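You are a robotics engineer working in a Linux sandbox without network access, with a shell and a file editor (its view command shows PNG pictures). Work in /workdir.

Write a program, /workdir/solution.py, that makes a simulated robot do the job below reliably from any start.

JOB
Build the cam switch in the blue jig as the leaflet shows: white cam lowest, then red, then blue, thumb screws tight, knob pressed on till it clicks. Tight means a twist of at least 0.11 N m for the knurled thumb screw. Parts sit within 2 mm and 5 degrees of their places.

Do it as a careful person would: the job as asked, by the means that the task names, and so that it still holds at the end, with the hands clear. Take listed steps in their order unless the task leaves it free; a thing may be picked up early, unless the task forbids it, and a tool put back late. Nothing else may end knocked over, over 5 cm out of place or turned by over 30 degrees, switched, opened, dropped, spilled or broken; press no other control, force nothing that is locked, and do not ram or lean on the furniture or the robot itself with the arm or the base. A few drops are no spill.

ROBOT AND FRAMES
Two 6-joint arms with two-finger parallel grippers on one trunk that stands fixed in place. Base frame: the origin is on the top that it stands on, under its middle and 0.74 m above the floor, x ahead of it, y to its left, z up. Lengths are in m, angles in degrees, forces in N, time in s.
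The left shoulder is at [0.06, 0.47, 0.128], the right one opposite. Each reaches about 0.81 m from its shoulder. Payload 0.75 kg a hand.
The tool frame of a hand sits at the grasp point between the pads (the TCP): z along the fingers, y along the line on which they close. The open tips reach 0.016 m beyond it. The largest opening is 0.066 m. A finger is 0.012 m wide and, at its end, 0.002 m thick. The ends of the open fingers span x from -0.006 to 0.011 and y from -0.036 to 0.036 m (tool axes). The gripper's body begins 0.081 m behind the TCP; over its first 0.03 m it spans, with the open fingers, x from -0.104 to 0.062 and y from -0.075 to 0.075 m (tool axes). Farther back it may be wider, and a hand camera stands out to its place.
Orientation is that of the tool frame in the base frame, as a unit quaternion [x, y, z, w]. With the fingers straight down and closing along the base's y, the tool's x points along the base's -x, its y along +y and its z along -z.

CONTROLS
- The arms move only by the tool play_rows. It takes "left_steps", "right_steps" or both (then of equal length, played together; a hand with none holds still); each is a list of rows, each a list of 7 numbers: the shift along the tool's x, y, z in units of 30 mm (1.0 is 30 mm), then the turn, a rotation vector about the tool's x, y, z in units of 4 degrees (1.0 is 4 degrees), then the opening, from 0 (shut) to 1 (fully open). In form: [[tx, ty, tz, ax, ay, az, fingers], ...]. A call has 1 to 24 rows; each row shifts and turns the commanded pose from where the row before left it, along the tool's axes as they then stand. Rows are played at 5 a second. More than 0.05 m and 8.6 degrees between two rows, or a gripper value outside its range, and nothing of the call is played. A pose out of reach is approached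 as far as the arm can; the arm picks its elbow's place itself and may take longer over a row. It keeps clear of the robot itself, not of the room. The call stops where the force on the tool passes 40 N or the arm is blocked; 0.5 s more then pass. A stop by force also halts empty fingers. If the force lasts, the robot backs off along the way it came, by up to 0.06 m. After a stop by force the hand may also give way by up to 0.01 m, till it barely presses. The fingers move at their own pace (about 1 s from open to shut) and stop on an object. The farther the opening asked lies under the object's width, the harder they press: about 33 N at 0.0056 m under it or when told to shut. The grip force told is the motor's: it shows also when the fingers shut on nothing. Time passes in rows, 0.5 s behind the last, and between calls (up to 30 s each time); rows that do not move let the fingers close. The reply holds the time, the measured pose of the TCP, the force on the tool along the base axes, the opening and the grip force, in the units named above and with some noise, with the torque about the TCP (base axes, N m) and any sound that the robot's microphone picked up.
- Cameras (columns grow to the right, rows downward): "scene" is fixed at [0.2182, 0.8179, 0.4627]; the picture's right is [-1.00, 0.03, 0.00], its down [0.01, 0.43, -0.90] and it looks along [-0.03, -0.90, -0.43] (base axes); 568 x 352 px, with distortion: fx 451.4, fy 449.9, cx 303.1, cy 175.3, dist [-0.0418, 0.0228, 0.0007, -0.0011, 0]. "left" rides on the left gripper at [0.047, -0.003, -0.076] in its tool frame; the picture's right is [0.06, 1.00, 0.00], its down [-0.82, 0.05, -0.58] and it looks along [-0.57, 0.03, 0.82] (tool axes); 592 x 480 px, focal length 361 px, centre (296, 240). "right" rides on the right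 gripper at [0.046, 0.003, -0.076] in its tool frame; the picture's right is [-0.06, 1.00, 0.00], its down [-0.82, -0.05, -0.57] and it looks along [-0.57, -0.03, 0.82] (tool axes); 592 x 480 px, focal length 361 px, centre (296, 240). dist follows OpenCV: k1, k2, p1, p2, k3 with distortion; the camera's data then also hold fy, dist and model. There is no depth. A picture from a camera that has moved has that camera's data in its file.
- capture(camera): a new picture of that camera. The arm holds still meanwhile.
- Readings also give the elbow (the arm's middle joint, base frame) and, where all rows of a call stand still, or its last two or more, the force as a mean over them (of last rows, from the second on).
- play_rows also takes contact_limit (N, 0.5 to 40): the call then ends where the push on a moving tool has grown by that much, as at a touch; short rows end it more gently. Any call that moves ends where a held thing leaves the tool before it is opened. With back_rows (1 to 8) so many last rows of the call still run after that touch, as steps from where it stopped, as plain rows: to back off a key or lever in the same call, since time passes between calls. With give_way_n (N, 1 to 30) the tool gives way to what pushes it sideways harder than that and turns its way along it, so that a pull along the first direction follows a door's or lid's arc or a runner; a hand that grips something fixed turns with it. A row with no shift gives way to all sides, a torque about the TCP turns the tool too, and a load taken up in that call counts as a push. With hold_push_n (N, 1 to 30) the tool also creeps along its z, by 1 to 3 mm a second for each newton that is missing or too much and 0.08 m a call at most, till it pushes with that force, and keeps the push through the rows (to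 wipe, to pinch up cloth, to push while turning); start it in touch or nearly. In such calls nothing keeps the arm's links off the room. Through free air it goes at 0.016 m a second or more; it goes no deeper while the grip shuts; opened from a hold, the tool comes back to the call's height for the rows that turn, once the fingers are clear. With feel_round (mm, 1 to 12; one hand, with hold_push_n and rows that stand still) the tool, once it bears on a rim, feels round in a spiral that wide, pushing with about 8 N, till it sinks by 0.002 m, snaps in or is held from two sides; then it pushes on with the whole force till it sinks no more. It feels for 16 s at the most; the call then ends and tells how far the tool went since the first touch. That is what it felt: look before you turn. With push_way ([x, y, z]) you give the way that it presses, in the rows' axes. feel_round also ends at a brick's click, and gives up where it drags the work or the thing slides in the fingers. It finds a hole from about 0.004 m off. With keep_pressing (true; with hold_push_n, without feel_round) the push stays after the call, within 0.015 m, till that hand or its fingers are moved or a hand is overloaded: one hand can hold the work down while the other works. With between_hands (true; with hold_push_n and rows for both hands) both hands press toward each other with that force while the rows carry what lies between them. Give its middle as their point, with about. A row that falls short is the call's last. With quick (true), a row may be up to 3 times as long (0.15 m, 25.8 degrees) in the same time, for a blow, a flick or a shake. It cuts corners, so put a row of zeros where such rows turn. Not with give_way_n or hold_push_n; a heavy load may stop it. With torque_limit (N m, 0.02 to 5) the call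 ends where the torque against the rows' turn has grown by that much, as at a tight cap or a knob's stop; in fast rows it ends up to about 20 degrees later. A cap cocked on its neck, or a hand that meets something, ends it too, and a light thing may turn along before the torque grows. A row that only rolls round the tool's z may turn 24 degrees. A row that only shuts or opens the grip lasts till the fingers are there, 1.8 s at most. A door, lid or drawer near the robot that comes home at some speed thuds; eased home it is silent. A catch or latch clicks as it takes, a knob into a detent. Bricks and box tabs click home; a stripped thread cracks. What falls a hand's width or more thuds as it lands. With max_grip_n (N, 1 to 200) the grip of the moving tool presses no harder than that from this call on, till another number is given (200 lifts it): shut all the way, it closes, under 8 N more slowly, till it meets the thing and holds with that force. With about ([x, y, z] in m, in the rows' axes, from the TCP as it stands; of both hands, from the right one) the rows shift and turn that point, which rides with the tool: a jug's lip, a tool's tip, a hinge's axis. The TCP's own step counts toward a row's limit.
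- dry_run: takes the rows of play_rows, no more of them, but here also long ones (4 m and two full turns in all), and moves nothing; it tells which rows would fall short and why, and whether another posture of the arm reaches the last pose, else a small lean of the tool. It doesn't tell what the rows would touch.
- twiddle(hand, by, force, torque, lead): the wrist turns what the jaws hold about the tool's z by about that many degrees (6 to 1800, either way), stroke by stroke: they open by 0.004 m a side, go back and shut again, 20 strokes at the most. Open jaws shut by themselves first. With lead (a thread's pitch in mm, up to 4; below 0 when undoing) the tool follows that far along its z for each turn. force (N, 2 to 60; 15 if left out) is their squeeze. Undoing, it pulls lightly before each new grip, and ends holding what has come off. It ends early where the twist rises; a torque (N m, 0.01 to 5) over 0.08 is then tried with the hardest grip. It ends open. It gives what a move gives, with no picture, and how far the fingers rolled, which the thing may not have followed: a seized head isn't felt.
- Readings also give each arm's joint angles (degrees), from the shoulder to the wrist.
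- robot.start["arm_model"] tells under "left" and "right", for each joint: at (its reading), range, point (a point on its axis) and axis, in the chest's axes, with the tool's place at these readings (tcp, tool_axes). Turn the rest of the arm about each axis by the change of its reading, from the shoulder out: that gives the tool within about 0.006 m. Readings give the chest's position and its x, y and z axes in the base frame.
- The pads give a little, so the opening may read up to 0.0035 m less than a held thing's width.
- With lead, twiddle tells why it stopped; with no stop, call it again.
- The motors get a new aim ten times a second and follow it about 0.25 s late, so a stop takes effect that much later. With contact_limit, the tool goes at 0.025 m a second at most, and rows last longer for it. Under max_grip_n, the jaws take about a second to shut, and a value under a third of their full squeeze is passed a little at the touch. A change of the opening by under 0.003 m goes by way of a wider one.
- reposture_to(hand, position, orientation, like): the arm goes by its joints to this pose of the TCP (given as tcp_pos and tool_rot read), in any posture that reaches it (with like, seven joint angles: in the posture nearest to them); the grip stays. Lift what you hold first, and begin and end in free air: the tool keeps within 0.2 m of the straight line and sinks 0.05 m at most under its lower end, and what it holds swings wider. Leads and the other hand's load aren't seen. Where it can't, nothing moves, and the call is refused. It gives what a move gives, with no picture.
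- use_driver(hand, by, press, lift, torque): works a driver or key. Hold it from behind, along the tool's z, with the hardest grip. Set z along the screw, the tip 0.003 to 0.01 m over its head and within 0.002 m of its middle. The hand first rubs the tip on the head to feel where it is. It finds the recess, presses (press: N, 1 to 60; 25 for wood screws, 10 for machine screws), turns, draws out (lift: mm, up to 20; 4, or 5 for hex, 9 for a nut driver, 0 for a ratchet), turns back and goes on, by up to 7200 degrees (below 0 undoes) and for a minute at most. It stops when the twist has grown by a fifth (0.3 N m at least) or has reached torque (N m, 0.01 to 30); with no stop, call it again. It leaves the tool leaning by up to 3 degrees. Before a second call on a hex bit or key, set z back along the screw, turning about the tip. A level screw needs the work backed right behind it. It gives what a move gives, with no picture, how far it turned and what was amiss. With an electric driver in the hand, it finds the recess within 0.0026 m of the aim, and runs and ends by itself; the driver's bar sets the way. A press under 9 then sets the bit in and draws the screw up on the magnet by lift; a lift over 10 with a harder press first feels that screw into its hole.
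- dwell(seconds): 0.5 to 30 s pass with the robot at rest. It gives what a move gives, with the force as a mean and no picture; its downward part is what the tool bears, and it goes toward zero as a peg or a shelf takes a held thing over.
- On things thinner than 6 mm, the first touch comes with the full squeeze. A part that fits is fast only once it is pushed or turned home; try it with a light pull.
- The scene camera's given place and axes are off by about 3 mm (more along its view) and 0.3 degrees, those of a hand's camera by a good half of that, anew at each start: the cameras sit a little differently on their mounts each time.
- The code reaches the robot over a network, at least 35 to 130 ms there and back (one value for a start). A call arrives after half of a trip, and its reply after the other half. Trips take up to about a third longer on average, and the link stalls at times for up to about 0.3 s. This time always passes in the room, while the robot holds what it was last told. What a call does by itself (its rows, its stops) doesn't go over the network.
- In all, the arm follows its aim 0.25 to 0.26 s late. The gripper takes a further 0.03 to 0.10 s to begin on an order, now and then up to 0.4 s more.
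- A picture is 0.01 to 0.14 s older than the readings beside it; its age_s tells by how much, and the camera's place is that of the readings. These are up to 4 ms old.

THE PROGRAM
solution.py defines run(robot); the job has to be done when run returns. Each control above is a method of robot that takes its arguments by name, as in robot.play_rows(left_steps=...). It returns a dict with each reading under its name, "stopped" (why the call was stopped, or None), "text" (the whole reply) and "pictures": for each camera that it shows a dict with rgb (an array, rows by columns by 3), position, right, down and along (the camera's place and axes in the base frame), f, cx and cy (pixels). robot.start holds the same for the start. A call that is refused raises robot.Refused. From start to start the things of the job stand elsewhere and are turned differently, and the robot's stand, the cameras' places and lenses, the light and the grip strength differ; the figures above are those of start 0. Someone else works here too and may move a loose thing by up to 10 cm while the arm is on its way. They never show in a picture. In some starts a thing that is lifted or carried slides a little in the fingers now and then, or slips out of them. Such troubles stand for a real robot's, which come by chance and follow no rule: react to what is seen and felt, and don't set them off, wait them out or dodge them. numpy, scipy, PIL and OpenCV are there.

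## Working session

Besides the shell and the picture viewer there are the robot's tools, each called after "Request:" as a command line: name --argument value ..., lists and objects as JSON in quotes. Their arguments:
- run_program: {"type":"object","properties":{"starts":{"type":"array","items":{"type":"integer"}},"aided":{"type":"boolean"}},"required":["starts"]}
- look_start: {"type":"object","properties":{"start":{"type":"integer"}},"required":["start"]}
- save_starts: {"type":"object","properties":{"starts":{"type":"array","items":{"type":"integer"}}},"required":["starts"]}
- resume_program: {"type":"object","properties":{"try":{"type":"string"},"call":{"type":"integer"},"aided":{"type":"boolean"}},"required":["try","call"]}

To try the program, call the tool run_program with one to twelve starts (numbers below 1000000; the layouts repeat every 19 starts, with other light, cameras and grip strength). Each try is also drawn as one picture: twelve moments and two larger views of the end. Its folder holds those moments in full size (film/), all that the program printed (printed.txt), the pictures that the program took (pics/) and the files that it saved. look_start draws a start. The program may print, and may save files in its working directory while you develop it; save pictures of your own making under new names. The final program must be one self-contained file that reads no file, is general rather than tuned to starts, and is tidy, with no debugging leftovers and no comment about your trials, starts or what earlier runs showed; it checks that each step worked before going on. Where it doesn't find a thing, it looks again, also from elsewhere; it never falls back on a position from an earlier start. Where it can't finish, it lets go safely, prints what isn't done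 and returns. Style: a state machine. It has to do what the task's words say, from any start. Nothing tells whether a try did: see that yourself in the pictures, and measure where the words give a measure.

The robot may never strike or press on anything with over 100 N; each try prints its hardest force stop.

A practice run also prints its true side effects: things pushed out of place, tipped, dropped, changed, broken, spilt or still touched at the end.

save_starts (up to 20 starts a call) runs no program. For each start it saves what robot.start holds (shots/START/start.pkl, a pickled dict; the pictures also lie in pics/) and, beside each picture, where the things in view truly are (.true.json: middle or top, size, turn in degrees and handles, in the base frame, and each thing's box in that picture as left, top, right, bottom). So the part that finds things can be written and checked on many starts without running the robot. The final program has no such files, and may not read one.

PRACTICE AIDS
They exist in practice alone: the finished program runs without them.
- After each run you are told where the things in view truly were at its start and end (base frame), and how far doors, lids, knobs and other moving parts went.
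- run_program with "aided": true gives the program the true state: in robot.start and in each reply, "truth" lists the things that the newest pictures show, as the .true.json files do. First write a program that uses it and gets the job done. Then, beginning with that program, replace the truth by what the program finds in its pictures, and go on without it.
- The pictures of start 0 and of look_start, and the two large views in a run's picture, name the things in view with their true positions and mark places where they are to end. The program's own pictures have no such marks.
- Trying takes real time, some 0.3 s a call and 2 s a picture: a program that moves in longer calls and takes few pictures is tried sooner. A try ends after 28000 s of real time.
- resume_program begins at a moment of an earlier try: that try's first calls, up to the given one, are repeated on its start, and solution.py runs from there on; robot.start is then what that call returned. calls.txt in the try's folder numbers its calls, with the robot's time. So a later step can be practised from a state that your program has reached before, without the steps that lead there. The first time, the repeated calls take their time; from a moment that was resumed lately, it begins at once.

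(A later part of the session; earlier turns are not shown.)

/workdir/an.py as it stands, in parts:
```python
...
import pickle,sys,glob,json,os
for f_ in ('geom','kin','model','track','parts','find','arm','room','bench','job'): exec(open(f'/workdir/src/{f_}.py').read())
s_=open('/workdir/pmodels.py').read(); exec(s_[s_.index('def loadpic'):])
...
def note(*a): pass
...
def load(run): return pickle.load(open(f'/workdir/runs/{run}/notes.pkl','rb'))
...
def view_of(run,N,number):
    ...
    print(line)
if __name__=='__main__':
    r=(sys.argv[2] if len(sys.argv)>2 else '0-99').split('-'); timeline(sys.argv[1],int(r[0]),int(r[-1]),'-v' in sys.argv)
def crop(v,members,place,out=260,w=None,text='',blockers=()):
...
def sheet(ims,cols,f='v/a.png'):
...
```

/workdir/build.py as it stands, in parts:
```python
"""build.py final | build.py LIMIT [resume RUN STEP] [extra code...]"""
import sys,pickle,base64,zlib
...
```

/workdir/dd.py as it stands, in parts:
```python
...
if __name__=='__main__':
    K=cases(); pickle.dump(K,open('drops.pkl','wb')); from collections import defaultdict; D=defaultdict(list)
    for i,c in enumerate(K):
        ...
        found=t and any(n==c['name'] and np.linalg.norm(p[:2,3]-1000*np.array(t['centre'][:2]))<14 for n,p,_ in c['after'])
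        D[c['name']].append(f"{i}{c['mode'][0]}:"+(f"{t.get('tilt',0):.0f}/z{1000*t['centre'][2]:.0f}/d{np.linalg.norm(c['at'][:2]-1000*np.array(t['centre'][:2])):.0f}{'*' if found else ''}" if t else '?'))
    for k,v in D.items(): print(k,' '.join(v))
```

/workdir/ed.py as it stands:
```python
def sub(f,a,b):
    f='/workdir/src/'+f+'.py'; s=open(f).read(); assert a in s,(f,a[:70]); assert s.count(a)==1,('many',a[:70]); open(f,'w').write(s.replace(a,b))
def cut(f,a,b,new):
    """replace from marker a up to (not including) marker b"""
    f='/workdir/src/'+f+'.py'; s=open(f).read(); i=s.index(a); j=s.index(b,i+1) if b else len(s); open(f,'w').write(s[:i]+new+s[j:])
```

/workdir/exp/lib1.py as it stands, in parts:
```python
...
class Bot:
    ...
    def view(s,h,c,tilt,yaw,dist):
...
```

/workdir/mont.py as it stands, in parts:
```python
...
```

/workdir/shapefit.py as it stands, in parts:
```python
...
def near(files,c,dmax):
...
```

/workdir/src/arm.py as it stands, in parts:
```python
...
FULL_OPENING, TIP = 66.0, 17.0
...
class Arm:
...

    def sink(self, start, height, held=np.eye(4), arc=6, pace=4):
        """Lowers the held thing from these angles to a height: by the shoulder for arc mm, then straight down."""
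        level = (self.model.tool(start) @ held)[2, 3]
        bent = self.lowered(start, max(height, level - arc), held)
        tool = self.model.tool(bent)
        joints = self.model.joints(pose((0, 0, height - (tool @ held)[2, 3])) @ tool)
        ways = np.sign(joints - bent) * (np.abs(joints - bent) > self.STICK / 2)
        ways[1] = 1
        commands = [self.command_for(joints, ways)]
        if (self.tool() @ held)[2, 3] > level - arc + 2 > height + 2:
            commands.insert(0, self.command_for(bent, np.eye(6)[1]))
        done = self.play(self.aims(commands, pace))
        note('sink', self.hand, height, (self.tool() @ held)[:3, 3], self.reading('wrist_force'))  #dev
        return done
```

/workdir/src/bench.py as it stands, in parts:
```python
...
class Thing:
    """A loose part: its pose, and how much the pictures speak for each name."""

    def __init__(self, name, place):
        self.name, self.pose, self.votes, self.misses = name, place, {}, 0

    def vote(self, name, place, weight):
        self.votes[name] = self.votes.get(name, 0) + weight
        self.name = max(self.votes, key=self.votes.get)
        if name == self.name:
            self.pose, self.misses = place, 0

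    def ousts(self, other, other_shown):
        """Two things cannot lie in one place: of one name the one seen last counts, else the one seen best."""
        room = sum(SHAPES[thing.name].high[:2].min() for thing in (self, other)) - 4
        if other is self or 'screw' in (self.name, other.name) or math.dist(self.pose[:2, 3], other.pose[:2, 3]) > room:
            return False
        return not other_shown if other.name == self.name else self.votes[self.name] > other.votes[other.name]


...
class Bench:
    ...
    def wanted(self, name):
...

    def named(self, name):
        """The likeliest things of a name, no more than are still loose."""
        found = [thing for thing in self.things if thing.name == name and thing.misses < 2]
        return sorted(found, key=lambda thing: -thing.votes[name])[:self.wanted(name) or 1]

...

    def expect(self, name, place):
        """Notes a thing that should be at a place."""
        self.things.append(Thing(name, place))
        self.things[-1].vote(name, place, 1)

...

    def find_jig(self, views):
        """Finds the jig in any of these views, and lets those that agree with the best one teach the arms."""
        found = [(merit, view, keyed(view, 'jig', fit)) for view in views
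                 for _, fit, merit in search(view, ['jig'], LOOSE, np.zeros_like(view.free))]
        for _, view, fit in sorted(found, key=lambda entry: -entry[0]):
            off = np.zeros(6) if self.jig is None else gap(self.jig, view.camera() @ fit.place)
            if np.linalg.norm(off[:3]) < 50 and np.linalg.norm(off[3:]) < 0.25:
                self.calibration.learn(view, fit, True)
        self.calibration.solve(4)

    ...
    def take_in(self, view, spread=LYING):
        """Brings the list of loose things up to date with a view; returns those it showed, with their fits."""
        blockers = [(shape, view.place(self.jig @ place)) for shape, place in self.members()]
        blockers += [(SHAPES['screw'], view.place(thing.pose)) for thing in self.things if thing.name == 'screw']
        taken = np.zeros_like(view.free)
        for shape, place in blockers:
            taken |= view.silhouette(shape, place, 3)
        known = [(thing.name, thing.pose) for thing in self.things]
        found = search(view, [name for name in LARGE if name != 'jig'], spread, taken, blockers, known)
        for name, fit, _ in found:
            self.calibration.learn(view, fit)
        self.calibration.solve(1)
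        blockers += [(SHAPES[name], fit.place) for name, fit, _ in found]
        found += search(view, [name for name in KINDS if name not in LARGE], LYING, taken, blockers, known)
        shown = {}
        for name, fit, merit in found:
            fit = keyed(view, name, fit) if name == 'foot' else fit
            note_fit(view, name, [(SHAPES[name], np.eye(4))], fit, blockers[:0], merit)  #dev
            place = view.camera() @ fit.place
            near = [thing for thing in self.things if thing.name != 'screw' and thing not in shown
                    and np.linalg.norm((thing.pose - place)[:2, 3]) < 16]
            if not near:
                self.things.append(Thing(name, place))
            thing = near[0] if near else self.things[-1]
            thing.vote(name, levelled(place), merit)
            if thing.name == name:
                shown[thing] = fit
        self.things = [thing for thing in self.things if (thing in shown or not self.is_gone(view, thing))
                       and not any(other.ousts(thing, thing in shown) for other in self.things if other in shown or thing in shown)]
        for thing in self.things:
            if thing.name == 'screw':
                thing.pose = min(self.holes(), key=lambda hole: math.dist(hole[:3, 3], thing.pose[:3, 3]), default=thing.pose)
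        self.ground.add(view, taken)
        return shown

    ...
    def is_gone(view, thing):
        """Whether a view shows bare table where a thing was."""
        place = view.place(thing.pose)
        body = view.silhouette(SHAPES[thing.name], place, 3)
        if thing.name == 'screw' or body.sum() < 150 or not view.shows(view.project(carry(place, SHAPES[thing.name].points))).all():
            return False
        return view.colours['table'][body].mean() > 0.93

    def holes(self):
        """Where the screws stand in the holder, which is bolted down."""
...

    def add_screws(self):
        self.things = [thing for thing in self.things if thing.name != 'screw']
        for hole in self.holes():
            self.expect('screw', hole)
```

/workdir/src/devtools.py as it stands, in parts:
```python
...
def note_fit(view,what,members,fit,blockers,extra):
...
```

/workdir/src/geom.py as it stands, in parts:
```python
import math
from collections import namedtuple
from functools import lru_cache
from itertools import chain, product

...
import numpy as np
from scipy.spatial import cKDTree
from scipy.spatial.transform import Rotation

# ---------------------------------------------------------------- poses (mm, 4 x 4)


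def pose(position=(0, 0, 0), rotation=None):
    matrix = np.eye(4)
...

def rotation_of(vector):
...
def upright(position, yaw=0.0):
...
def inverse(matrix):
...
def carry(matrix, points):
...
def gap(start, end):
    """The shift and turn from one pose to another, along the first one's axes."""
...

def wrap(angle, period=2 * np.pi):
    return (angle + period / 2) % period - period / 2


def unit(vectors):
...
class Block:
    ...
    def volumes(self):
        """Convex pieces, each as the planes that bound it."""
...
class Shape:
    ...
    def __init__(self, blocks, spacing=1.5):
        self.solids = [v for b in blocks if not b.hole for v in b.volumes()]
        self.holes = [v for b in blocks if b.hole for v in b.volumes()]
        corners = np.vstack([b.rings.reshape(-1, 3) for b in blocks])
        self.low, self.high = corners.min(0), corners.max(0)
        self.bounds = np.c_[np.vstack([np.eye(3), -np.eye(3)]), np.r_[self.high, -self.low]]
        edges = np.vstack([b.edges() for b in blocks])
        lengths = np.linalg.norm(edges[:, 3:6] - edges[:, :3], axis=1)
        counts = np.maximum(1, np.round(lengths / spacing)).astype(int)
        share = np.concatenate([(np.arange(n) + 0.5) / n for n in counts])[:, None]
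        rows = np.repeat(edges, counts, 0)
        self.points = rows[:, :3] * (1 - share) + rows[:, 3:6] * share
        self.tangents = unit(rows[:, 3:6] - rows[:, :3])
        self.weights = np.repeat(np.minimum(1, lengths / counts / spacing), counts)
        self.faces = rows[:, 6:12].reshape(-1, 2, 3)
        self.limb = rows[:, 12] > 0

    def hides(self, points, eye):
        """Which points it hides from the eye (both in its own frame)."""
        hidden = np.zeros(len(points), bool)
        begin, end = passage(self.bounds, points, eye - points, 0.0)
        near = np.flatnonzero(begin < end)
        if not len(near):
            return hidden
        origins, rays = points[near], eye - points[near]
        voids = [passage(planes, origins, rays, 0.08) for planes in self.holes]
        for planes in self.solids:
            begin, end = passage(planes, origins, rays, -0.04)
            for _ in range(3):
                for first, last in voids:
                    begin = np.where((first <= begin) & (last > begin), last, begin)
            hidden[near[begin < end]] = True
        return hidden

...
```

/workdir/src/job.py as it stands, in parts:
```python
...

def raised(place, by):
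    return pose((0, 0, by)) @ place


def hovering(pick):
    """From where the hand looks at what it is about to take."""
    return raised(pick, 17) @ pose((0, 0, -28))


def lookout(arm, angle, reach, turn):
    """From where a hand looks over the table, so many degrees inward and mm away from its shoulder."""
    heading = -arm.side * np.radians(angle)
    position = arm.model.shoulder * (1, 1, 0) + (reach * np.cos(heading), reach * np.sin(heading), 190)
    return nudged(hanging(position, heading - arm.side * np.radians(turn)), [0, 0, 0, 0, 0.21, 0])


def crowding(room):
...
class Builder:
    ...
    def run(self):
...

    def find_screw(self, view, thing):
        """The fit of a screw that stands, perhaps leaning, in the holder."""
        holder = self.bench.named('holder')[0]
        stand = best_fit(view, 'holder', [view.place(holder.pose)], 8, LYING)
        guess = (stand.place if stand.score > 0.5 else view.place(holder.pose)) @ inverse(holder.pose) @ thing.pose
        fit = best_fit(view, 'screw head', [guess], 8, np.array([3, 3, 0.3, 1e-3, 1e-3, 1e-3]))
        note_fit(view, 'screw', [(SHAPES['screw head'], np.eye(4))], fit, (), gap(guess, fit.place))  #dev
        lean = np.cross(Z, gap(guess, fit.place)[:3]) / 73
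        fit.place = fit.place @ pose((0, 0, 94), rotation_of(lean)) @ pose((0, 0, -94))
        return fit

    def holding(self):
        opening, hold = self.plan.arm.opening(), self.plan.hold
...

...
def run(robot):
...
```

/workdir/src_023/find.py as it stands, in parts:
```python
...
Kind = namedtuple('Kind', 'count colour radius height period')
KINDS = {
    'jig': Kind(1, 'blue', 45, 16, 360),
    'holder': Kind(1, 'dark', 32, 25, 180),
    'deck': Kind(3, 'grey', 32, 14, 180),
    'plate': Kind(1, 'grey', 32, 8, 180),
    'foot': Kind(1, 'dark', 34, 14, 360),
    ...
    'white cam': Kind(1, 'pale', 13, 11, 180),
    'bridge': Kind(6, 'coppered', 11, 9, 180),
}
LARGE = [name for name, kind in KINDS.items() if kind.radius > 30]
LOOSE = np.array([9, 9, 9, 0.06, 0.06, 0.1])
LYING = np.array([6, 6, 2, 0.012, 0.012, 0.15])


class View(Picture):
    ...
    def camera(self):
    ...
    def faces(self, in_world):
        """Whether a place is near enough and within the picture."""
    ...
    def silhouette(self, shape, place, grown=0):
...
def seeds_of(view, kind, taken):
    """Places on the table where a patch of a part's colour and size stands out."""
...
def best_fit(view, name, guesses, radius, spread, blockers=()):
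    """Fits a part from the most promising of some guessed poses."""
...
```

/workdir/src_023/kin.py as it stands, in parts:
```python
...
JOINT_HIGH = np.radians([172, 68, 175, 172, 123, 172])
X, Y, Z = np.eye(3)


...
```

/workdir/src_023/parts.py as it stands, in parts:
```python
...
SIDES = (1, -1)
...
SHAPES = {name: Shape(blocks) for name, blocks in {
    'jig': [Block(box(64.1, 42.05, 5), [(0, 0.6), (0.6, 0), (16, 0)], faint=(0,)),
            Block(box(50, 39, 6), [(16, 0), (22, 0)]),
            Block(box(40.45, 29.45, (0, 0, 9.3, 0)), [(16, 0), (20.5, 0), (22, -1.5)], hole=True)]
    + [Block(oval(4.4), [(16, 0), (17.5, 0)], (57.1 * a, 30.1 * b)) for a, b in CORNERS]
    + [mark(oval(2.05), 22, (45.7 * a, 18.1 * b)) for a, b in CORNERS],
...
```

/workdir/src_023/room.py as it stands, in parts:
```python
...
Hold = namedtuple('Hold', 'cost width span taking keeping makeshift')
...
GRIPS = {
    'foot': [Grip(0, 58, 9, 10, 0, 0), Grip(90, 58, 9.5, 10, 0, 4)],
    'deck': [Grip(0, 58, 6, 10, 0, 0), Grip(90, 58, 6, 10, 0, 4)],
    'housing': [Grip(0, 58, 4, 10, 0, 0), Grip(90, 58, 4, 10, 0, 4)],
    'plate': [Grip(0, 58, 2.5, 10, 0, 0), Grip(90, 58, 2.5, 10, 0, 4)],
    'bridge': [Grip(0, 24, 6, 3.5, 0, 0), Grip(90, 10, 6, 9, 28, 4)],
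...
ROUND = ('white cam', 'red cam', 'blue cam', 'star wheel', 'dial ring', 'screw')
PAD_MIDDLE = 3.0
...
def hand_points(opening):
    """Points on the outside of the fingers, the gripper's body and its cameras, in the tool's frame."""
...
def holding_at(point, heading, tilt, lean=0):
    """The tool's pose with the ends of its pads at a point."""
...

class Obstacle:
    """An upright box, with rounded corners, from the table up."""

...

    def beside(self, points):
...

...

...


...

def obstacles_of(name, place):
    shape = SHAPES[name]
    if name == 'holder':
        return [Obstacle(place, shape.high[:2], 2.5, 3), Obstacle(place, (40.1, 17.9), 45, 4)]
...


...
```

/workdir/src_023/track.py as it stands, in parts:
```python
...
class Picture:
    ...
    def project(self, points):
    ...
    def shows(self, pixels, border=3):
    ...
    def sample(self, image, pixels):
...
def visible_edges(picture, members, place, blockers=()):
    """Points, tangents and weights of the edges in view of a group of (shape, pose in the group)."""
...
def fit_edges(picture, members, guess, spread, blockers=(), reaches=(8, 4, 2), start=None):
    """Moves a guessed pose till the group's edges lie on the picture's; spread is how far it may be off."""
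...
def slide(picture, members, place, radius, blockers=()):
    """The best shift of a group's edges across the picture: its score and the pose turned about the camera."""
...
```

View /workdir/v/a.png

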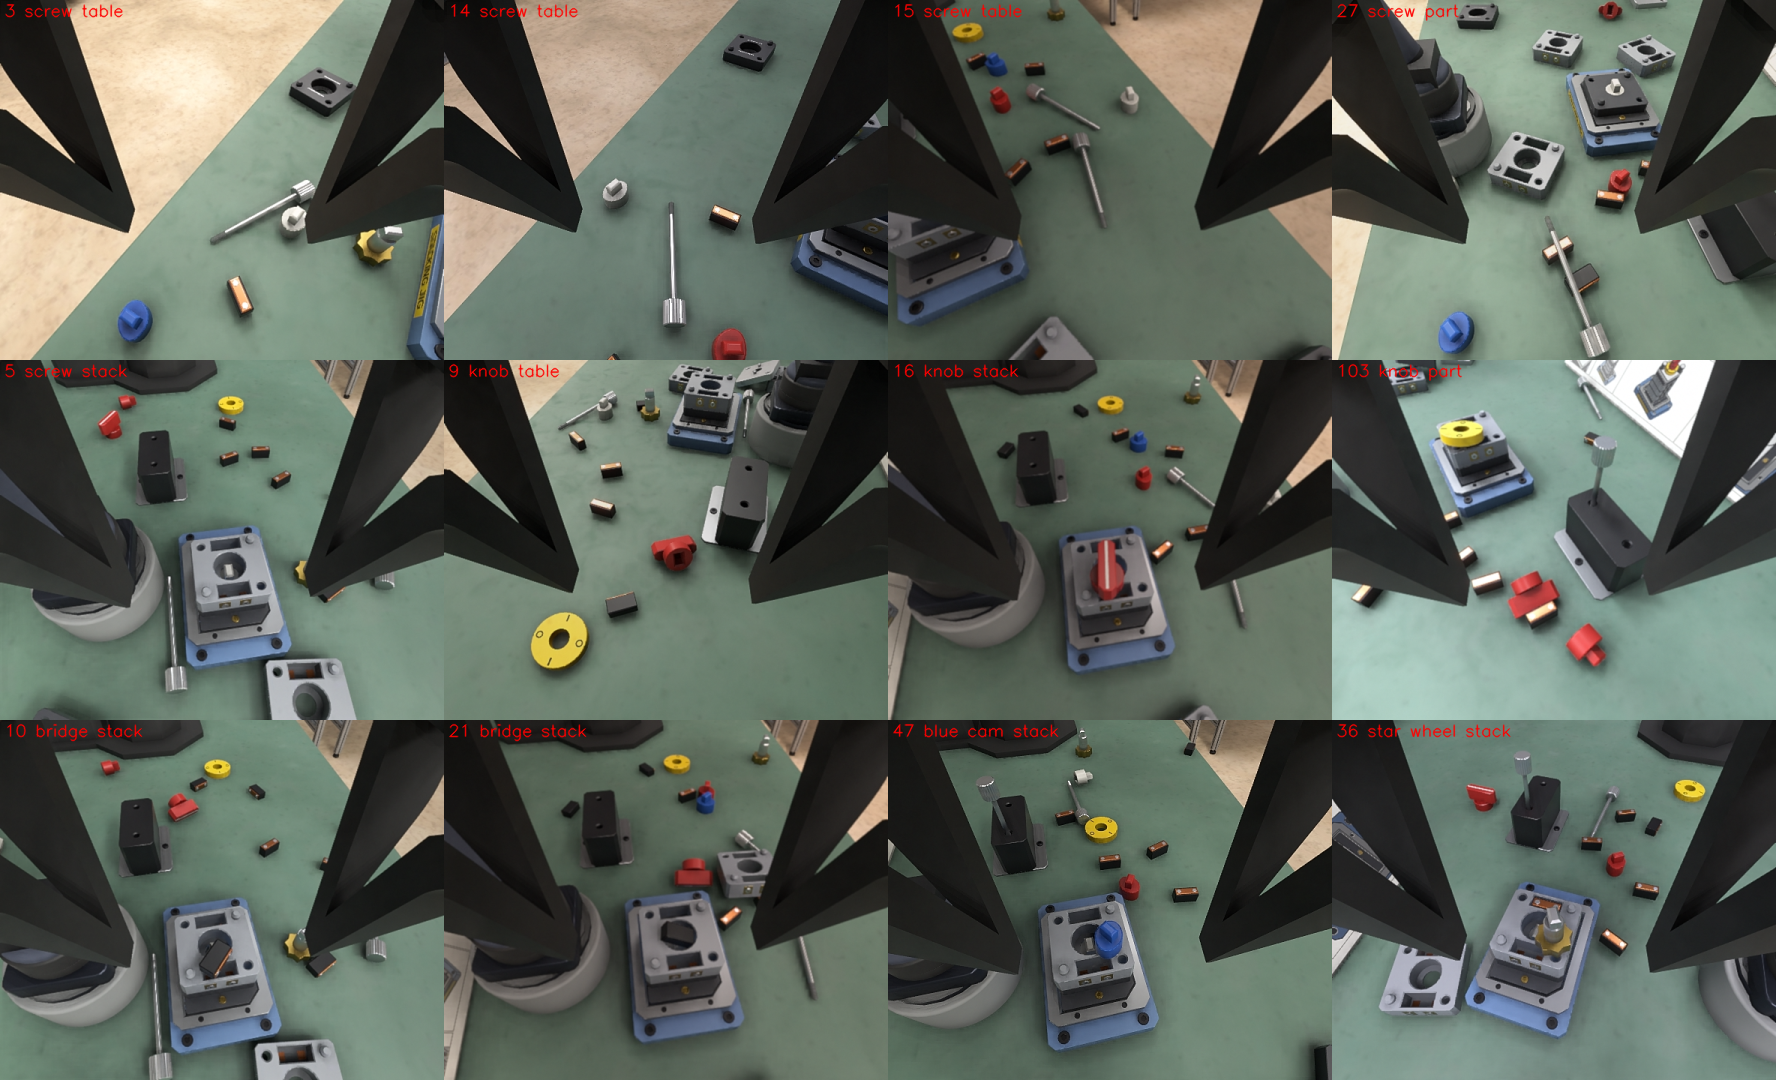

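```bash
cd /workdir && export OMP_NUM_THREADS=1 && cp -r src src_025 && cat > _e.py <<'E'
from ed import *
sub('geom',"from collections import namedtuple\n","from collections import namedtuple\nfrom copy import copy\n")
sub('geom',"from scipy.spatial import cKDTree","from scipy.spatial import ConvexHull, cKDTree")
sub('geom',"def wrap(angle","""def raised(place, by):
    return pose((0, 0, by)) @ place


def tip_of(place):
    \"\"\"By how many degrees a pose is tipped from upright.\"\"\"
    return math.degrees(math.acos(np.clip(place[2, 2], -1, 1)))


def turn_between(start, end):
    \"\"\"The shortest turn from one direction to another.\"\"\"
    axis = np.cross(start, end)
    return (unit(axis) if np.linalg.norm(axis) > 1e-6 else X) * np.arccos(np.clip(start @ end, -1, 1))


def wrap(angle""")
sub('geom',"# ---------------------------------------------------------------- poses (mm, 4 x 4)\n","# ---------------------------------------------------------------- poses (mm, 4 x 4)\n\nX, Y, Z = np.eye(3)\n")
sub('kin',"X, Y, Z = np.eye(3)\n","")
sub('job',"def raised(place, by):\n    return pose((0, 0, by)) @ place\n\n\n","")
sub('geom',"""        corners = np.vstack([b.rings.reshape(-1, 3) for b in blocks])
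        self.low, self.high = corners.min(0), corners.max(0)
""","""        self.corners = np.vstack([b.rings.reshape(-1, 3) for b in blocks])
        self.low, self.high = self.corners.min(0), self.corners.max(0)
""")
sub('geom',"    def hides(self, points, eye):","""    def contains(self, points):
        solid, hole = (sum((points @ planes[:, :3].T < planes[:, 3]).all(1) for planes in pieces) > 0
                       for pieces in (self.solids, self.holes))
        return solid > hole

    def grounded(self, place):
        \"\"\"The pose raised or lowered till the shape touches the table.\"\"\"
        return raised(place, -carry(place, self.corners)[:, 2].min())

    @cached_property
    def filling(self):
        \"\"\"Points spread evenly through its body.\"\"\"
        points = np.array(list(product(*(np.linspace(low, high, 33)[1::2] for low, high in zip(self.low, self.high)))))
        return points[self.contains(points)]

    def hides(self, points, eye):""")
sub('geom',"import lru_cache","import cached_property, lru_cache")
sub('find',"""    'bridge': Kind(6, 'coppered', 11, 9, 180),
}
LARGE = [name for name, kind in KINDS.items() if kind.radius > 30]
""","""    'bridge': Kind(6, 'coppered', 11, 9, 180),
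    'screw': Kind(2, 'pale', 9, 9, 180),
}
LARGE = [name for name, kind in KINDS.items() if kind.radius > 30]
SMALL = [name for name in KINDS if name not in LARGE + ['screw']]
""")
sub('bench',"[name for name in KINDS if name not in LARGE]","SMALL")
open('src/astray.py','w').write('''
# ---------------------------------------------------------------- finding a part that has fallen

CORES = {'foot': 13, 'deck': 10, 'housing': 8, 'plate': 6, 'bridge': 7.5, 'white cam': 13, 'red cam': 13, 'blue cam': 13,
         'star wheel': 21, 'dial ring': 5.5, 'knob': 17, 'screw': 94}
ASKEW = np.array([10, 10, 10, 0.2, 0.2, 0.2])
BETWEEN_VIEWS = np.diag([0.7, 0.7, 0.7, 0.007, 0.007, 0.007]) ** 2


def undersides_of(name):
    """The directions, in a part's own frame, that point down in the ways that it can rest on the table."""
    shape, downs = SHAPES[name], []
    middle, planes = shape.filling.mean(0), ConvexHull(shape.corners).equations
    heights = -(planes[:, :3] @ middle + planes[:, 3])
    for k in np.argsort(heights):
        down = planes[k, :3]
        stable = (planes[:, :3] @ (middle + heights[k] * down) + planes[:, 3]).max() < 0.3
        if stable and all(max(down @ other, down * (-1, -1, 1) @ other) < 0.8 for other in downs):
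            downs.append(down)
    return downs


@lru_cache(maxsize=None)
def rests_of(name):
    """Poses in which a part may have come to lie, with its core over the origin."""
    step = 4 if name == 'screw' else 10 if name in LARGE else 15
    downs = undersides_of(name)[:1 if name == 'screw' else None]
    turns = [rotation_of(Z * heading) @ rotation_of(turn_between(down, -Z)) for down in downs
             for heading in np.radians(np.arange(0, 360 if abs(down[2]) < 0.9 else KINDS[name].period, step))]
    for tip, ways in [] if name == 'screw' else [(13, 6), (27, 10)] if name in LARGE else [(25, 6)]:
        turns += [rotation_of(np.radians(tip) * np.array([np.cos(way), np.sin(way), 0])) @ rotation_of(Z * heading)
                  for way in np.arange(ways) * 2 * np.pi / ways for heading in np.radians(np.arange(0, KINDS[name].period, step))]
    return [SHAPES[name].grounded(pose(rotation=turn) @ pose(-CORES[name] * Z)) for turn in turns]


def unexplained(view, scene):
    """The view without the pixels that lie on the edges of known things."""
    marks = np.zeros(view.free.shape, np.uint8)
    for name, place in scene:
        points = visible_edges(view, [(SHAPES[name], np.eye(4))], view.place(place))[0]
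        columns, rows = np.round(view.project(carry(view.place(place), points))).astype(int).T
        marks[rows, columns] = 1
    rest = copy(view)
    rest.free = view.free & (cv2.dilate(marks, np.ones((5, 5))) == 0)
    return rest


def fit_astray(view, name, place, spread, scene, start=None):
    members, guess = [(SHAPES[name], np.eye(4))], view.place(place)
    blockers = [(SHAPES[other], view.place(there)) for other, there in scene if math.dist(there[:2, 3], place[:2, 3]) < 110]
    start = slide(view, members, guess, 10, blockers)[1] if start is None else start
    fit = fit_edges(view, members, guess, spread, blockers, (7, 4), start)
    return fit_edges(view, members, guess, spread, blockers, (5, 3, 2), fit.place)


def worth(view, rest, name, fit, scene):
    """How surely a fit is a fallen part: it has edges of its own and the right colour, and is in nothing else."""
    shape, place = SHAPES[name], view.camera() @ fit.place
    body = carry(place, shape.filling[::7])
    pixels = view.project(carry(fit.place, shape.filling[::7]))
    pixels = pixels[view.shows(pixels)]
    if fit.score < 0.55 or len(pixels) < 0.6 * len(body) or (body[:, 2] < -1).mean() > 0.2:
        return 0.0
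    coloured, table = (view.sample(view.colours[colour].astype(np.float32), pixels).mean() for colour in (KINDS[name].colour, 'table'))
    inside = sum(SHAPES[other].contains(carry(inverse(there), body)).mean() for other, there in scene
                 if math.dist(there[:2, 3], place[:2, 3]) < 130)
    own = fit_edges(rest, [(shape, np.eye(4))], fit.place, np.full(6, 1e-4), (), (2,))
    return max(0.0, min(own.score, fit.score) - 0.5) * own.count * (coloured > 0.5 and table < 0.3 and inside < 0.25)


def fallen_in(view, name, scene, supports):
    """Where a view may show a part lying on the table or on one of the supports, the likeliest first."""
    members, kind, rest = [(SHAPES[name], np.eye(4))], KINDS[name], unexplained(view, scene)
    taken = np.any([view.silhouette(SHAPES[other], view.place(there), 2) for other, there in scene], 0)
    spots = [(pose((*seed, 0)), 0.8 * kind.radius) for seed in seeds_of(view, kind, taken)[:4]] + supports
    found = []
    for spot, radius in spots:
        if not view.faces(spot):
            continue
        reach = int(radius * view.focal / view.place(spot)[2, 3]) + 2
        tries = sorted((slide(rest, members, view.place(spot @ place), reach) for place in rests_of(name)), key=lambda tried: -tried[0])
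        for _, start in tries[:10]:
            fit = fit_astray(view, name, view.camera() @ start, ASKEW, scene, start)
            found.append((worth(view, rest, name, fit, scene), view.camera() @ fit.place))
    return [place for value, place in sorted(found, key=lambda entry: -entry[0]) if value][:6]


def agreed(views, name, guesses, scene):
    """The pose that two views both bear out, refined from the best of some guesses; or None."""
    rests, found = [unexplained(view, scene) for view in views], []
    for place in guesses:
        spread, values = ASKEW, [0, 0]
        for k in (0, 1, 0, 1):
            fit = fit_astray(views[k], name, place, spread, scene)
            place, values[k] = views[k].camera() @ fit.place, worth(views[k], rests[k], name, fit, scene)
            spread = np.linalg.inv(4 * np.linalg.inv(fit.information) + BETWEEN_VIEWS)
        found.append((math.prod(values), place))
    value, place = max(found, key=lambda entry: entry[0])
    note('agreed', name, value ** 0.5, place)  #dev
    return place if value > 10 ** 2 else None
''')
for f in ('build.py','an.py'):
    s=open(f).read(); open(f,'w').write(s.replace("'find','arm'","'find','astray','arm'"))
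E
python _e.py && cat > _a.py <<'E'
from an import *
import time
for n in CORES:
    t=time.time(); print(n,len(rests_of(n)),len(SHAPES[n].filling),SHAPES[n].filling.mean(0)[2].round(1),[round(math.degrees(math.acos(-d[2]))) for d in undersides_of(n)],round(time.time()-t,2))
E
python _a.py
```

```text
foot 684 2181 8.4 [0, 161, 90] 0.07
deck 468 2338 8.9 [0, 180, 90, 90, 90, 90] 0.05
housing 468 2506 7.0 [0, 180, 90, 90, 90, 90] 0.05
plate 468 2400 4.4 [0, 180, 90, 90, 90, 90] 0.06
bridge 144 3584 5.9 [90, 0, 180, 90] 0.02
white cam 192 2184 8.8 [0, 90, 90, 90, 90, 180] 0.03
red cam 216 2090 8.6 [0, 90, 90, 90, 90, 130, 180] 0.03
blue cam 216 2090 8.6 [0, 90, 90, 90, 90, 125, 180] 0.03
star wheel 192 1008 13.8 [105, 105, 102, 102, 0, 180] 0.03
dial ring 168 2800 4.4 [180, 0, 90, 90, 90] 0.02
knob 192 1976 13.3 [112, 0, 180, 59, 59, 90] 0.02
screw 90 640 77.6 [87, 87, 87, 180, 0] 0.02
```

```bash
cd /workdir && export OMP_NUM_THREADS=1 && cat > da.py <<'E'
"""da.py [ids]: offline search for the fallen parts of drops.pkl"""
from an import *
import time,an
from multiprocessing import Pool
K=pickle.load(open('drops.pkl','rb'))
def work(ids):
    out=[]; fallen=[]; N,C=load(K[ids[0]]['run'])
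    for i in ids:
        c=K[i]; name=c['name']; t=time.process_time(); V=[view_of(c['run'],N,k) for k in c['views']]
        new=[p for n,p,_ in c['after'] if n==name and all(math.dist(p[:2,3],q[:2,3])>15 for m,q,_ in c['before'] if m==name)]
        if new and name!='screw': out.append((i,'up',new[0],0,0,crop(V[0],[(SHAPES[name],I)],V[0].place(new[0]),200,text=f'{i} UP'))); continue
        stack=[('jig',c['jig'])]+[(n,c['jig']@p) for n,p in c['built']]
        scene=stack+[(n,p) for n,p,_ in c['after']]+fallen
        sup=[(pose((*p[:2,3],p[2,3]+min(SHAPES[n].high[2],20))),SHAPES[n].high[0]+5) for n,p in stack[-1:]+stack[:1]+scene[len(stack):] if n not in('screw','holder') and math.dist(p[:2,3],c['at'][:2])<SHAPES[n].high[0]+45]
        res=None; L=[]; an.note=lambda *a:L.append(a)
        for k,v in enumerate(V):
            g=fallen_in(v,name,scene,sup)
            if g:
                o=[w for w in V if w is not v and w.faces(g[0])]
                for w in o:
                    res=agreed([v,w],name,g,scene)
                    if res is not None: break
                if res is not None: break
        if res is not None:
            fallen.append((name,res)); im=np.hstack([crop(u,[(SHAPES[name],I)],u.place(res),200,text=f'{i} {name} {L[-1][2]:.0f}' if u is v else f'v{k} t{tip_of(res):.0f} z{carry(res,SHAPES[name].corners)[:,2].min():.0f}') for u in (v,w)])
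        else:
            im=cv2.resize(cv2.rotate(V[0].rgb[...,::-1],cv2.ROTATE_180),(247,200),interpolation=cv2.INTER_AREA); cv2.putText(im,f'{i} {name} NONE',(3,14),0,.45,(0,0,255),1,cv2.LINE_AA)
        out.append((i,'found' if res is not None else 'none',res,L[-1][2] if L else 0,time.process_time()-t,im))
    return out
if __name__=='__main__':
    ids=[int(a) for a in sys.argv[1:]] or range(len(K)); runs=sorted({K[i]['run'] for i in ids})
    R=sum(Pool(2).map(work,[[i for i in ids if K[i]['run']==r] for r in runs],1),[]); pickle.dump(R,open('da.pkl','wb'))
    for name in CORES:
        line=''
        for i,w,p,val,t,_ in R:
            c=K[i]; T=c['truth']
            if c['name']!=name or w=='up': continue
            line+=f" {i}{c['mode'][0]}:"+('--' if p is None else f'{val:.0f}')
            if p is not None and T:
                S=SHAPES[name]; line+=f"({np.linalg.norm(carry(p,(S.low+S.high)/2)-1000*np.array(T['centre'])):.0f},{tip_of(p)-T.get('tilt',0):.0f})"
        if line: print(name,line)
    print('time',np.mean([r[4] for r in R if r[1]!='up']),max(r[4] for r in R))
    ims=[np.pad(r[5],((0,0),(0,400-r[5].shape[1]),(0,0))) for r in R if r[1]!='up']
    for k in range(0,len(ims),30): sheet(ims[k:k+30],5,f'v/d{k//30}.png')
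E
time python da.py
```

```text
multiprocessing.pool.RemoteTraceback: 
"""
Traceback (most recent call last):
  File "/workdir/da.py", line 11, in work
    if new and name!='screw': out.append((i,'up',new[0],0,0,crop(V[0],[(SHAPES[name],I)],V[0].place(new[0]),200,text=f'{i} UP'))); continue
                                                            ~~~~^^^^^^^^^^^^^^^^^^^^^^^^^^^^^^^^^^^^^^^^^^^^^^^^^^^^^^^^^^^^^^^
  File "/workdir/an.py", line 54, in crop
    c=(px.min(0)+px.max(0))/2 if len(p) else v.project(place[:3,3]); ww=w or (px.max(0)-px.min(0)).max()+50; s=-out/ww
                                                                              ~~~~~~^^^
ValueError: zero-size array to reduction operation maximum which has no identity
"""

The above exception was the direct cause of the following exception:

Traceback (most recent call last):
  File "/workdir/da.py", line 32, in <module>
    R=sum(Pool(2).map(work,[[i for i in ids if K[i]['run']==r] for r in runs],1),[]); pickle.dump(R,open('da.pkl','wb'))
          ~~~~~~~~~~~^^^^^^^^^^^^^^^^^^^^^^^^^^^^^^^^^^^^^^^^^^^^^^^^^^^^^^^^^^^
ValueError: zero-size array to reduction operation maximum which has no identity

real	8m46.733s
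user	16m37.216s
sys	0m4.882s
```

```bash
cd /workdir && export OMP_NUM_THREADS=1 && sed -i "s/200,text=f'{i} UP'/200,w=150,text=f'{i} UP'/" da.py && cat > _a.py <<'E'
import da,cProfile,pstats
cProfile.run('R=da.work([6,7,8])','/tmp/p'); print([r[:2]+r[3:5] for r in R]); pstats.Stats('/tmp/p').sort_stats('cumtime').print_stats(14)
E
python _a.py | cut -c1-150 | tail -26
```

```text
[(6, 'found', np.float64(35.885144526428036), 6.474196753999999), (7, 'found', np.float64(23.65436287969279), 6.799454787), (8, 'found', np.float64(14
Tue Dec 22 03:47:47 2026    /tmp/p

         5013224 function calls (4990652 primitive calls) in 41.908 seconds

   Ordered by: cumulative time
   List reduced from 396 to 14 due to restriction <14>

   ncalls  tottime  percall  cumtime  percall filename:lineno(function)
        1    0.000    0.000   41.965   41.965 {built-in method builtins.exec}
        1    0.007    0.007   41.965   41.965 <string>:1(<module>)
        1    0.002    0.002   41.958   41.958 /workdir/da.py:6(work)
        3    0.006    0.002   32.548   10.849 <string>:71(fallen_in)
     3708   14.257    0.004   28.264    0.008 <string>:151(slide)
45131/23315    0.065    0.000   25.885    0.001 {built-in method builtins.sorted}
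     3650    0.045    0.000   25.844    0.007 <string>:81(<genexpr>)
      212    0.012    0.000   13.490    0.064 <string>:48(fit_astray)
      533    0.595    0.001    9.142    0.017 <string>:96(fit_edges)
     4815    0.535    0.000    8.980    0.002 <string>:54(visible_edges)
        3    0.003    0.001    8.888    2.963 <string>:88(agreed)
     4815    0.384    0.000    6.583    0.001 <string>:213(facing)
     6818    1.282    0.000    5.662    0.001 <string>:196(hides)
       75    1.124    0.015    4.911    0.065 <string>:138(slopes_of)
```

```bash
cd /workdir && export OMP_NUM_THREADS=1 && (nohup python da.py > da.out 2>&1 &) ; sleep 5; cat > _b2.py <<'E'
import pickle,glob,numpy as np
from collections import Counter
c=Counter()
for f in sorted(glob.glob('runs/02[235]*/notes.pkl')):
    try: N,C=pickle.load(open(f,'rb'))
    except Exception: continue
    for n in N:
        if n[3]=='plan' and n[6]=='screw': T=n[8]; c[round(float(np.degrees(np.arctan2(T[2,0],-T[2,2]))))]+=1
print(c)
E
python _b2.py
```

```text
Counter({-8: 40, 0: 31, -15: 1})
```

```bash
cd /workdir && export OMP_NUM_THREADS=1 && cat > _e.py <<'E'
from ed import *
# geom: keep the solid blocks
sub('geom',"        self.solids = [v for b in blocks if not b.hole for v in b.volumes()]","        self.blocks = [b for b in blocks if not b.hole and len(b.rings) > 1]\n        self.solids = [v for b in self.blocks for v in b.volumes()]")
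# room
sub('room',"class Obstacle:",'''def over_table(tool, opening):
    """The hand's room over the table; its far parts need more, since the wrist may be some degrees off."""
    points = hand_points(round(opening))
    return (carry(tool, points)[:, 2] - 0.12 * np.hypot(points[:, 0] - PAD_MIDDLE, points[:, 2] - TIP)).min()


def resting(name, tool, lay):
    """How a part held by this tool is set down: as nearly upright as the hand's room allows, else as it lay."""
    back, shape = turn_between(tool[:3, 2], -Z), SHAPES[name]
    places = (shape.grounded(pose(rotation=rotation_of(share * back))) for share in np.linspace(0, 1, 61))
    place = next((place for place in places if over_table(place @ tool, 40) > 0), None)
    hopeless = place is None or name == 'screw' and tip_of(lay) > 10 or tip_of(place) > max(33, tip_of(lay) - 60)
    return shape.grounded(pose(rotation=lay[:3, :3])) if hopeless else place


def rescue_holds(name, place):
    """Ways to take a part that lies toppled or askew. Only a screw goes straight to its seat: it cannot be stood up."""
    shape, axis, holds = SHAPES[name], place[:3, 2], []
    headings = np.radians(range(0, 180, 30 if name in ROUND else 90))
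    closings = [(0, place[:3, :3] @ (np.cos(heading), np.sin(heading), 0)) for heading in headings if name != 'screw']
    closings += [(0 if name in ROUND else 10, unit(np.cross(Z, axis)))] * (tip_of(place) > 10)
    skews = (0,) if name in LARGE else (0, 15, -15)
    for (cost, closing), flip, skew, tilt in product(closings, SIDES, skews, (0, 15, -15, 25, 35, -30, -42, -48)):
        lean, point = -math.degrees(math.asin(flip * closing[2])), carry(place, CORES[name] * Z)
        reach = 4 * np.cos(np.radians(tilt)) + 6 * abs(np.sin(np.radians(tilt)))
        point[2] = max(point[2], carry(place, shape.corners)[:, 2].min() + reach + 1.5)
        pick = holding_at(point, math.degrees(math.atan2(-flip * closing[0], flip * closing[1])) + skew, tilt, lean)
        tool = inverse(place) @ pick
        span = 2 * np.abs(carry(inverse(tool), shape.corners)[:, 1]).max()
        if abs(lean) > 22 or span > 62 or over_table(pick, min(span + 12, FULL_OPENING)) < 0:
            continue
        cost += abs(skew) / 2 + abs(lean) / 2 + abs(tilt) / 10 - 100
        if name == 'screw' and not skew and tilt < 0 and tool[2, 2] < -0.68:
            holds.append(Hold(cost, GRIPS[name][0].width, span, tool, tool, False))
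        else:
            holds.append(Hold(cost + 8 * (tilt < -20) + tip_of(resting(name, tool, place)) / 2, span, span, tool, tool, True))
    return holds


class Obstacle:''')
sub('room',"""def obstacles_of(name, place):
    shape = SHAPES[name]
    if name == 'holder':""","""def obstacles_of(name, place, closely=False):
    \"\"\"The room that a thing takes, roughly or block by block.\"\"\"
    shape = SHAPES[name]
    if closely or tip_of(place) > 10:
        blocks = [carry(place, block.rings.reshape(-1, 3)) for block in shape.blocks]
        boxes = [cv2.minAreaRect(points[:, :2].astype(np.float32)) for points in blocks]
        return [Obstacle(upright((*middle, 0), np.radians(turn)), np.array(size) / 2, points[:, 2].max(), 2)
                for points, (middle, size, turn) in zip(blocks, boxes)]
    if name == 'holder':""")
# arm
sub('arm','''    def sink(self, start, height, held=np.eye(4), arc=6, pace=4):
        """Lowers the held thing from these angles to a height: by the shoulder for arc mm, then straight down."""''','''    def sink(self, start, height, held=np.eye(4), arc=6, pace=4, up=Z):
        """Lowers the held thing from these angles to a height: by the shoulder for arc mm, then in a straight line."""''')
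sub('arm',"pose((0, 0, height - (tool @ held)[2, 3])) @ tool)","pose(up * (height - (tool @ held)[2, 3])) @ tool)")
# bench
sub('bench','''    """A loose part: its pose, and how much the pictures speak for each name."""

    def __init__(self, name, place):
        self.name, self.pose, self.votes, self.misses = name, place, {}, 0
''','''    """A loose part: its pose, and how much the pictures speak for each name. One astray lies toppled or askew."""

    def __init__(self, name, place, astray=False):
        self.name, self.pose, self.astray, self.votes, self.misses = name, place, astray, {}, 0

    @property
    def in_holder(self):
        return self.name == 'screw' and not self.astray

    @property
    def on_table(self):
        return self.name != 'screw' and not self.astray
''')
sub('bench',"if other is self or 'screw' in (self.name, other.name) or math","if other is self or not (self.on_table and other.on_table) or math")
sub('bench',"key=lambda thing: -thing.votes[name])","key=lambda thing: (not thing.astray, -thing.votes[name]))")
cut('bench',"    def expect(self","    def find_jig(",'''    def expect(self, name, place, astray=False):
        """Notes a thing that should be at a place."""
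        self.things.append(Thing(name, place, astray))
        self.things[-1].vote(name, place, 1)

    def stack(self):
        return [] if self.jig is None else [('jig', self.jig)] + [(name, self.jig @ place) for name, place in self.built]

    def scene(self, without=None):
        """The names and poses of all that is known, but for things that are one too many of their name."""
        names = [name for name in KINDS if name == 'holder' or self.wanted(name)]
        return self.stack() + [(name, thing.pose) for name in names for thing in self.named(name) if thing is not without]

    def obstacles(self, without=None, near=None):
        placed = [(thing.name, thing.pose) for thing in self.things if thing is not without] + self.stack()
        return [obstacle for name, place in placed if near is None or math.dist(place[:2, 3], near[:2, 3]) < 220
                for obstacle in obstacles_of(name, place, without is not None and without.astray)]

    def supports(self, point):
        """The tops, each with its radius, of the things that a part falling near a point may have landed on."""
        stack = self.stack()
        layer = [entry for entry in stack if entry[0] in LARGE][-1]
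        loose = [entry for entry in self.scene()[len(stack):] if entry[0] != 'screw']
        return [(pose((*place[:2, 3], place[2, 3] + SHAPES[name].blocks[name in ('foot', 'holder')].rings[..., 2].max())),
                 SHAPES[name].high[0] + 5) for name, place in [layer] + stack[:len(stack) > 1] + loose
                if math.dist(place[:2, 3], point[:2]) < SHAPES[name].high[0] + 65]

''')
sub('bench',"""        blockers += [(SHAPES['screw'], view.place(thing.pose)) for thing in self.things if thing.name == 'screw']""","""        blockers += [(SHAPES[thing.name], view.place(thing.pose)) for thing in self.things if not thing.on_table]""")
sub('bench',"known = [(thing.name, thing.pose) for thing in self.things]","known = [(thing.name, thing.pose) for thing in self.things if thing.on_table]")
sub('bench',"if thing.name != 'screw' and thing not in shown","if thing.on_table and thing not in shown")
sub('bench',"""            if thing.name == 'screw':
                thing.pose = min(""","""            if thing.in_holder:
                thing.pose = min(""")
sub('bench',"if thing.name == 'screw' or body.sum() < 150","if thing.in_holder or body.sum() < 150")
cut('bench',"    def add_screws(self):",None,'''    def add_screws(self, view=None):
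        """Notes a screw in each hole of the holder; given a view, only where that shows one."""
        for hole in self.holes():
            self.things = [thing for thing in self.things if not (thing.in_holder and thing.misses > 1)]
            known = any(thing.in_holder and math.dist(thing.pose[:3, 3], hole[:3, 3]) < 15 for thing in self.things)
            if not known and (view is None or view.faces(hole @ pose(94 * Z)) and self.find_screw(view, hole).score > 0.6):
                self.expect('screw', hole)

    def find_screw(self, view, hole):
        """The fit of a screw that stands, perhaps leaning, in a hole of the holder."""
        holder = self.named('holder')[0]
        stand = best_fit(view, 'holder', [view.place(holder.pose)], 8, LYING)
        guess = (stand.place if stand.score > 0.5 else view.place(holder.pose)) @ inverse(holder.pose) @ hole
        fit = best_fit(view, 'screw head', [guess], 8, np.array([3, 3, 0.3, 1e-3, 1e-3, 1e-3]))
        note_fit(view, 'screw', [(SHAPES['screw head'], np.eye(4))], fit, (), gap(guess, fit.place))  #dev
        lean = np.cross(Z, gap(guess, fit.place)[:3]) / 73
        fit.place = fit.place @ pose((0, 0, 94), rotation_of(lean)) @ pose((0, 0, -94))
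        return fit
''')
cut('job',"    def find_screw(self","    def holding(self)","")
E
python _e.py; cat da.out
```

```text
(no output)
```

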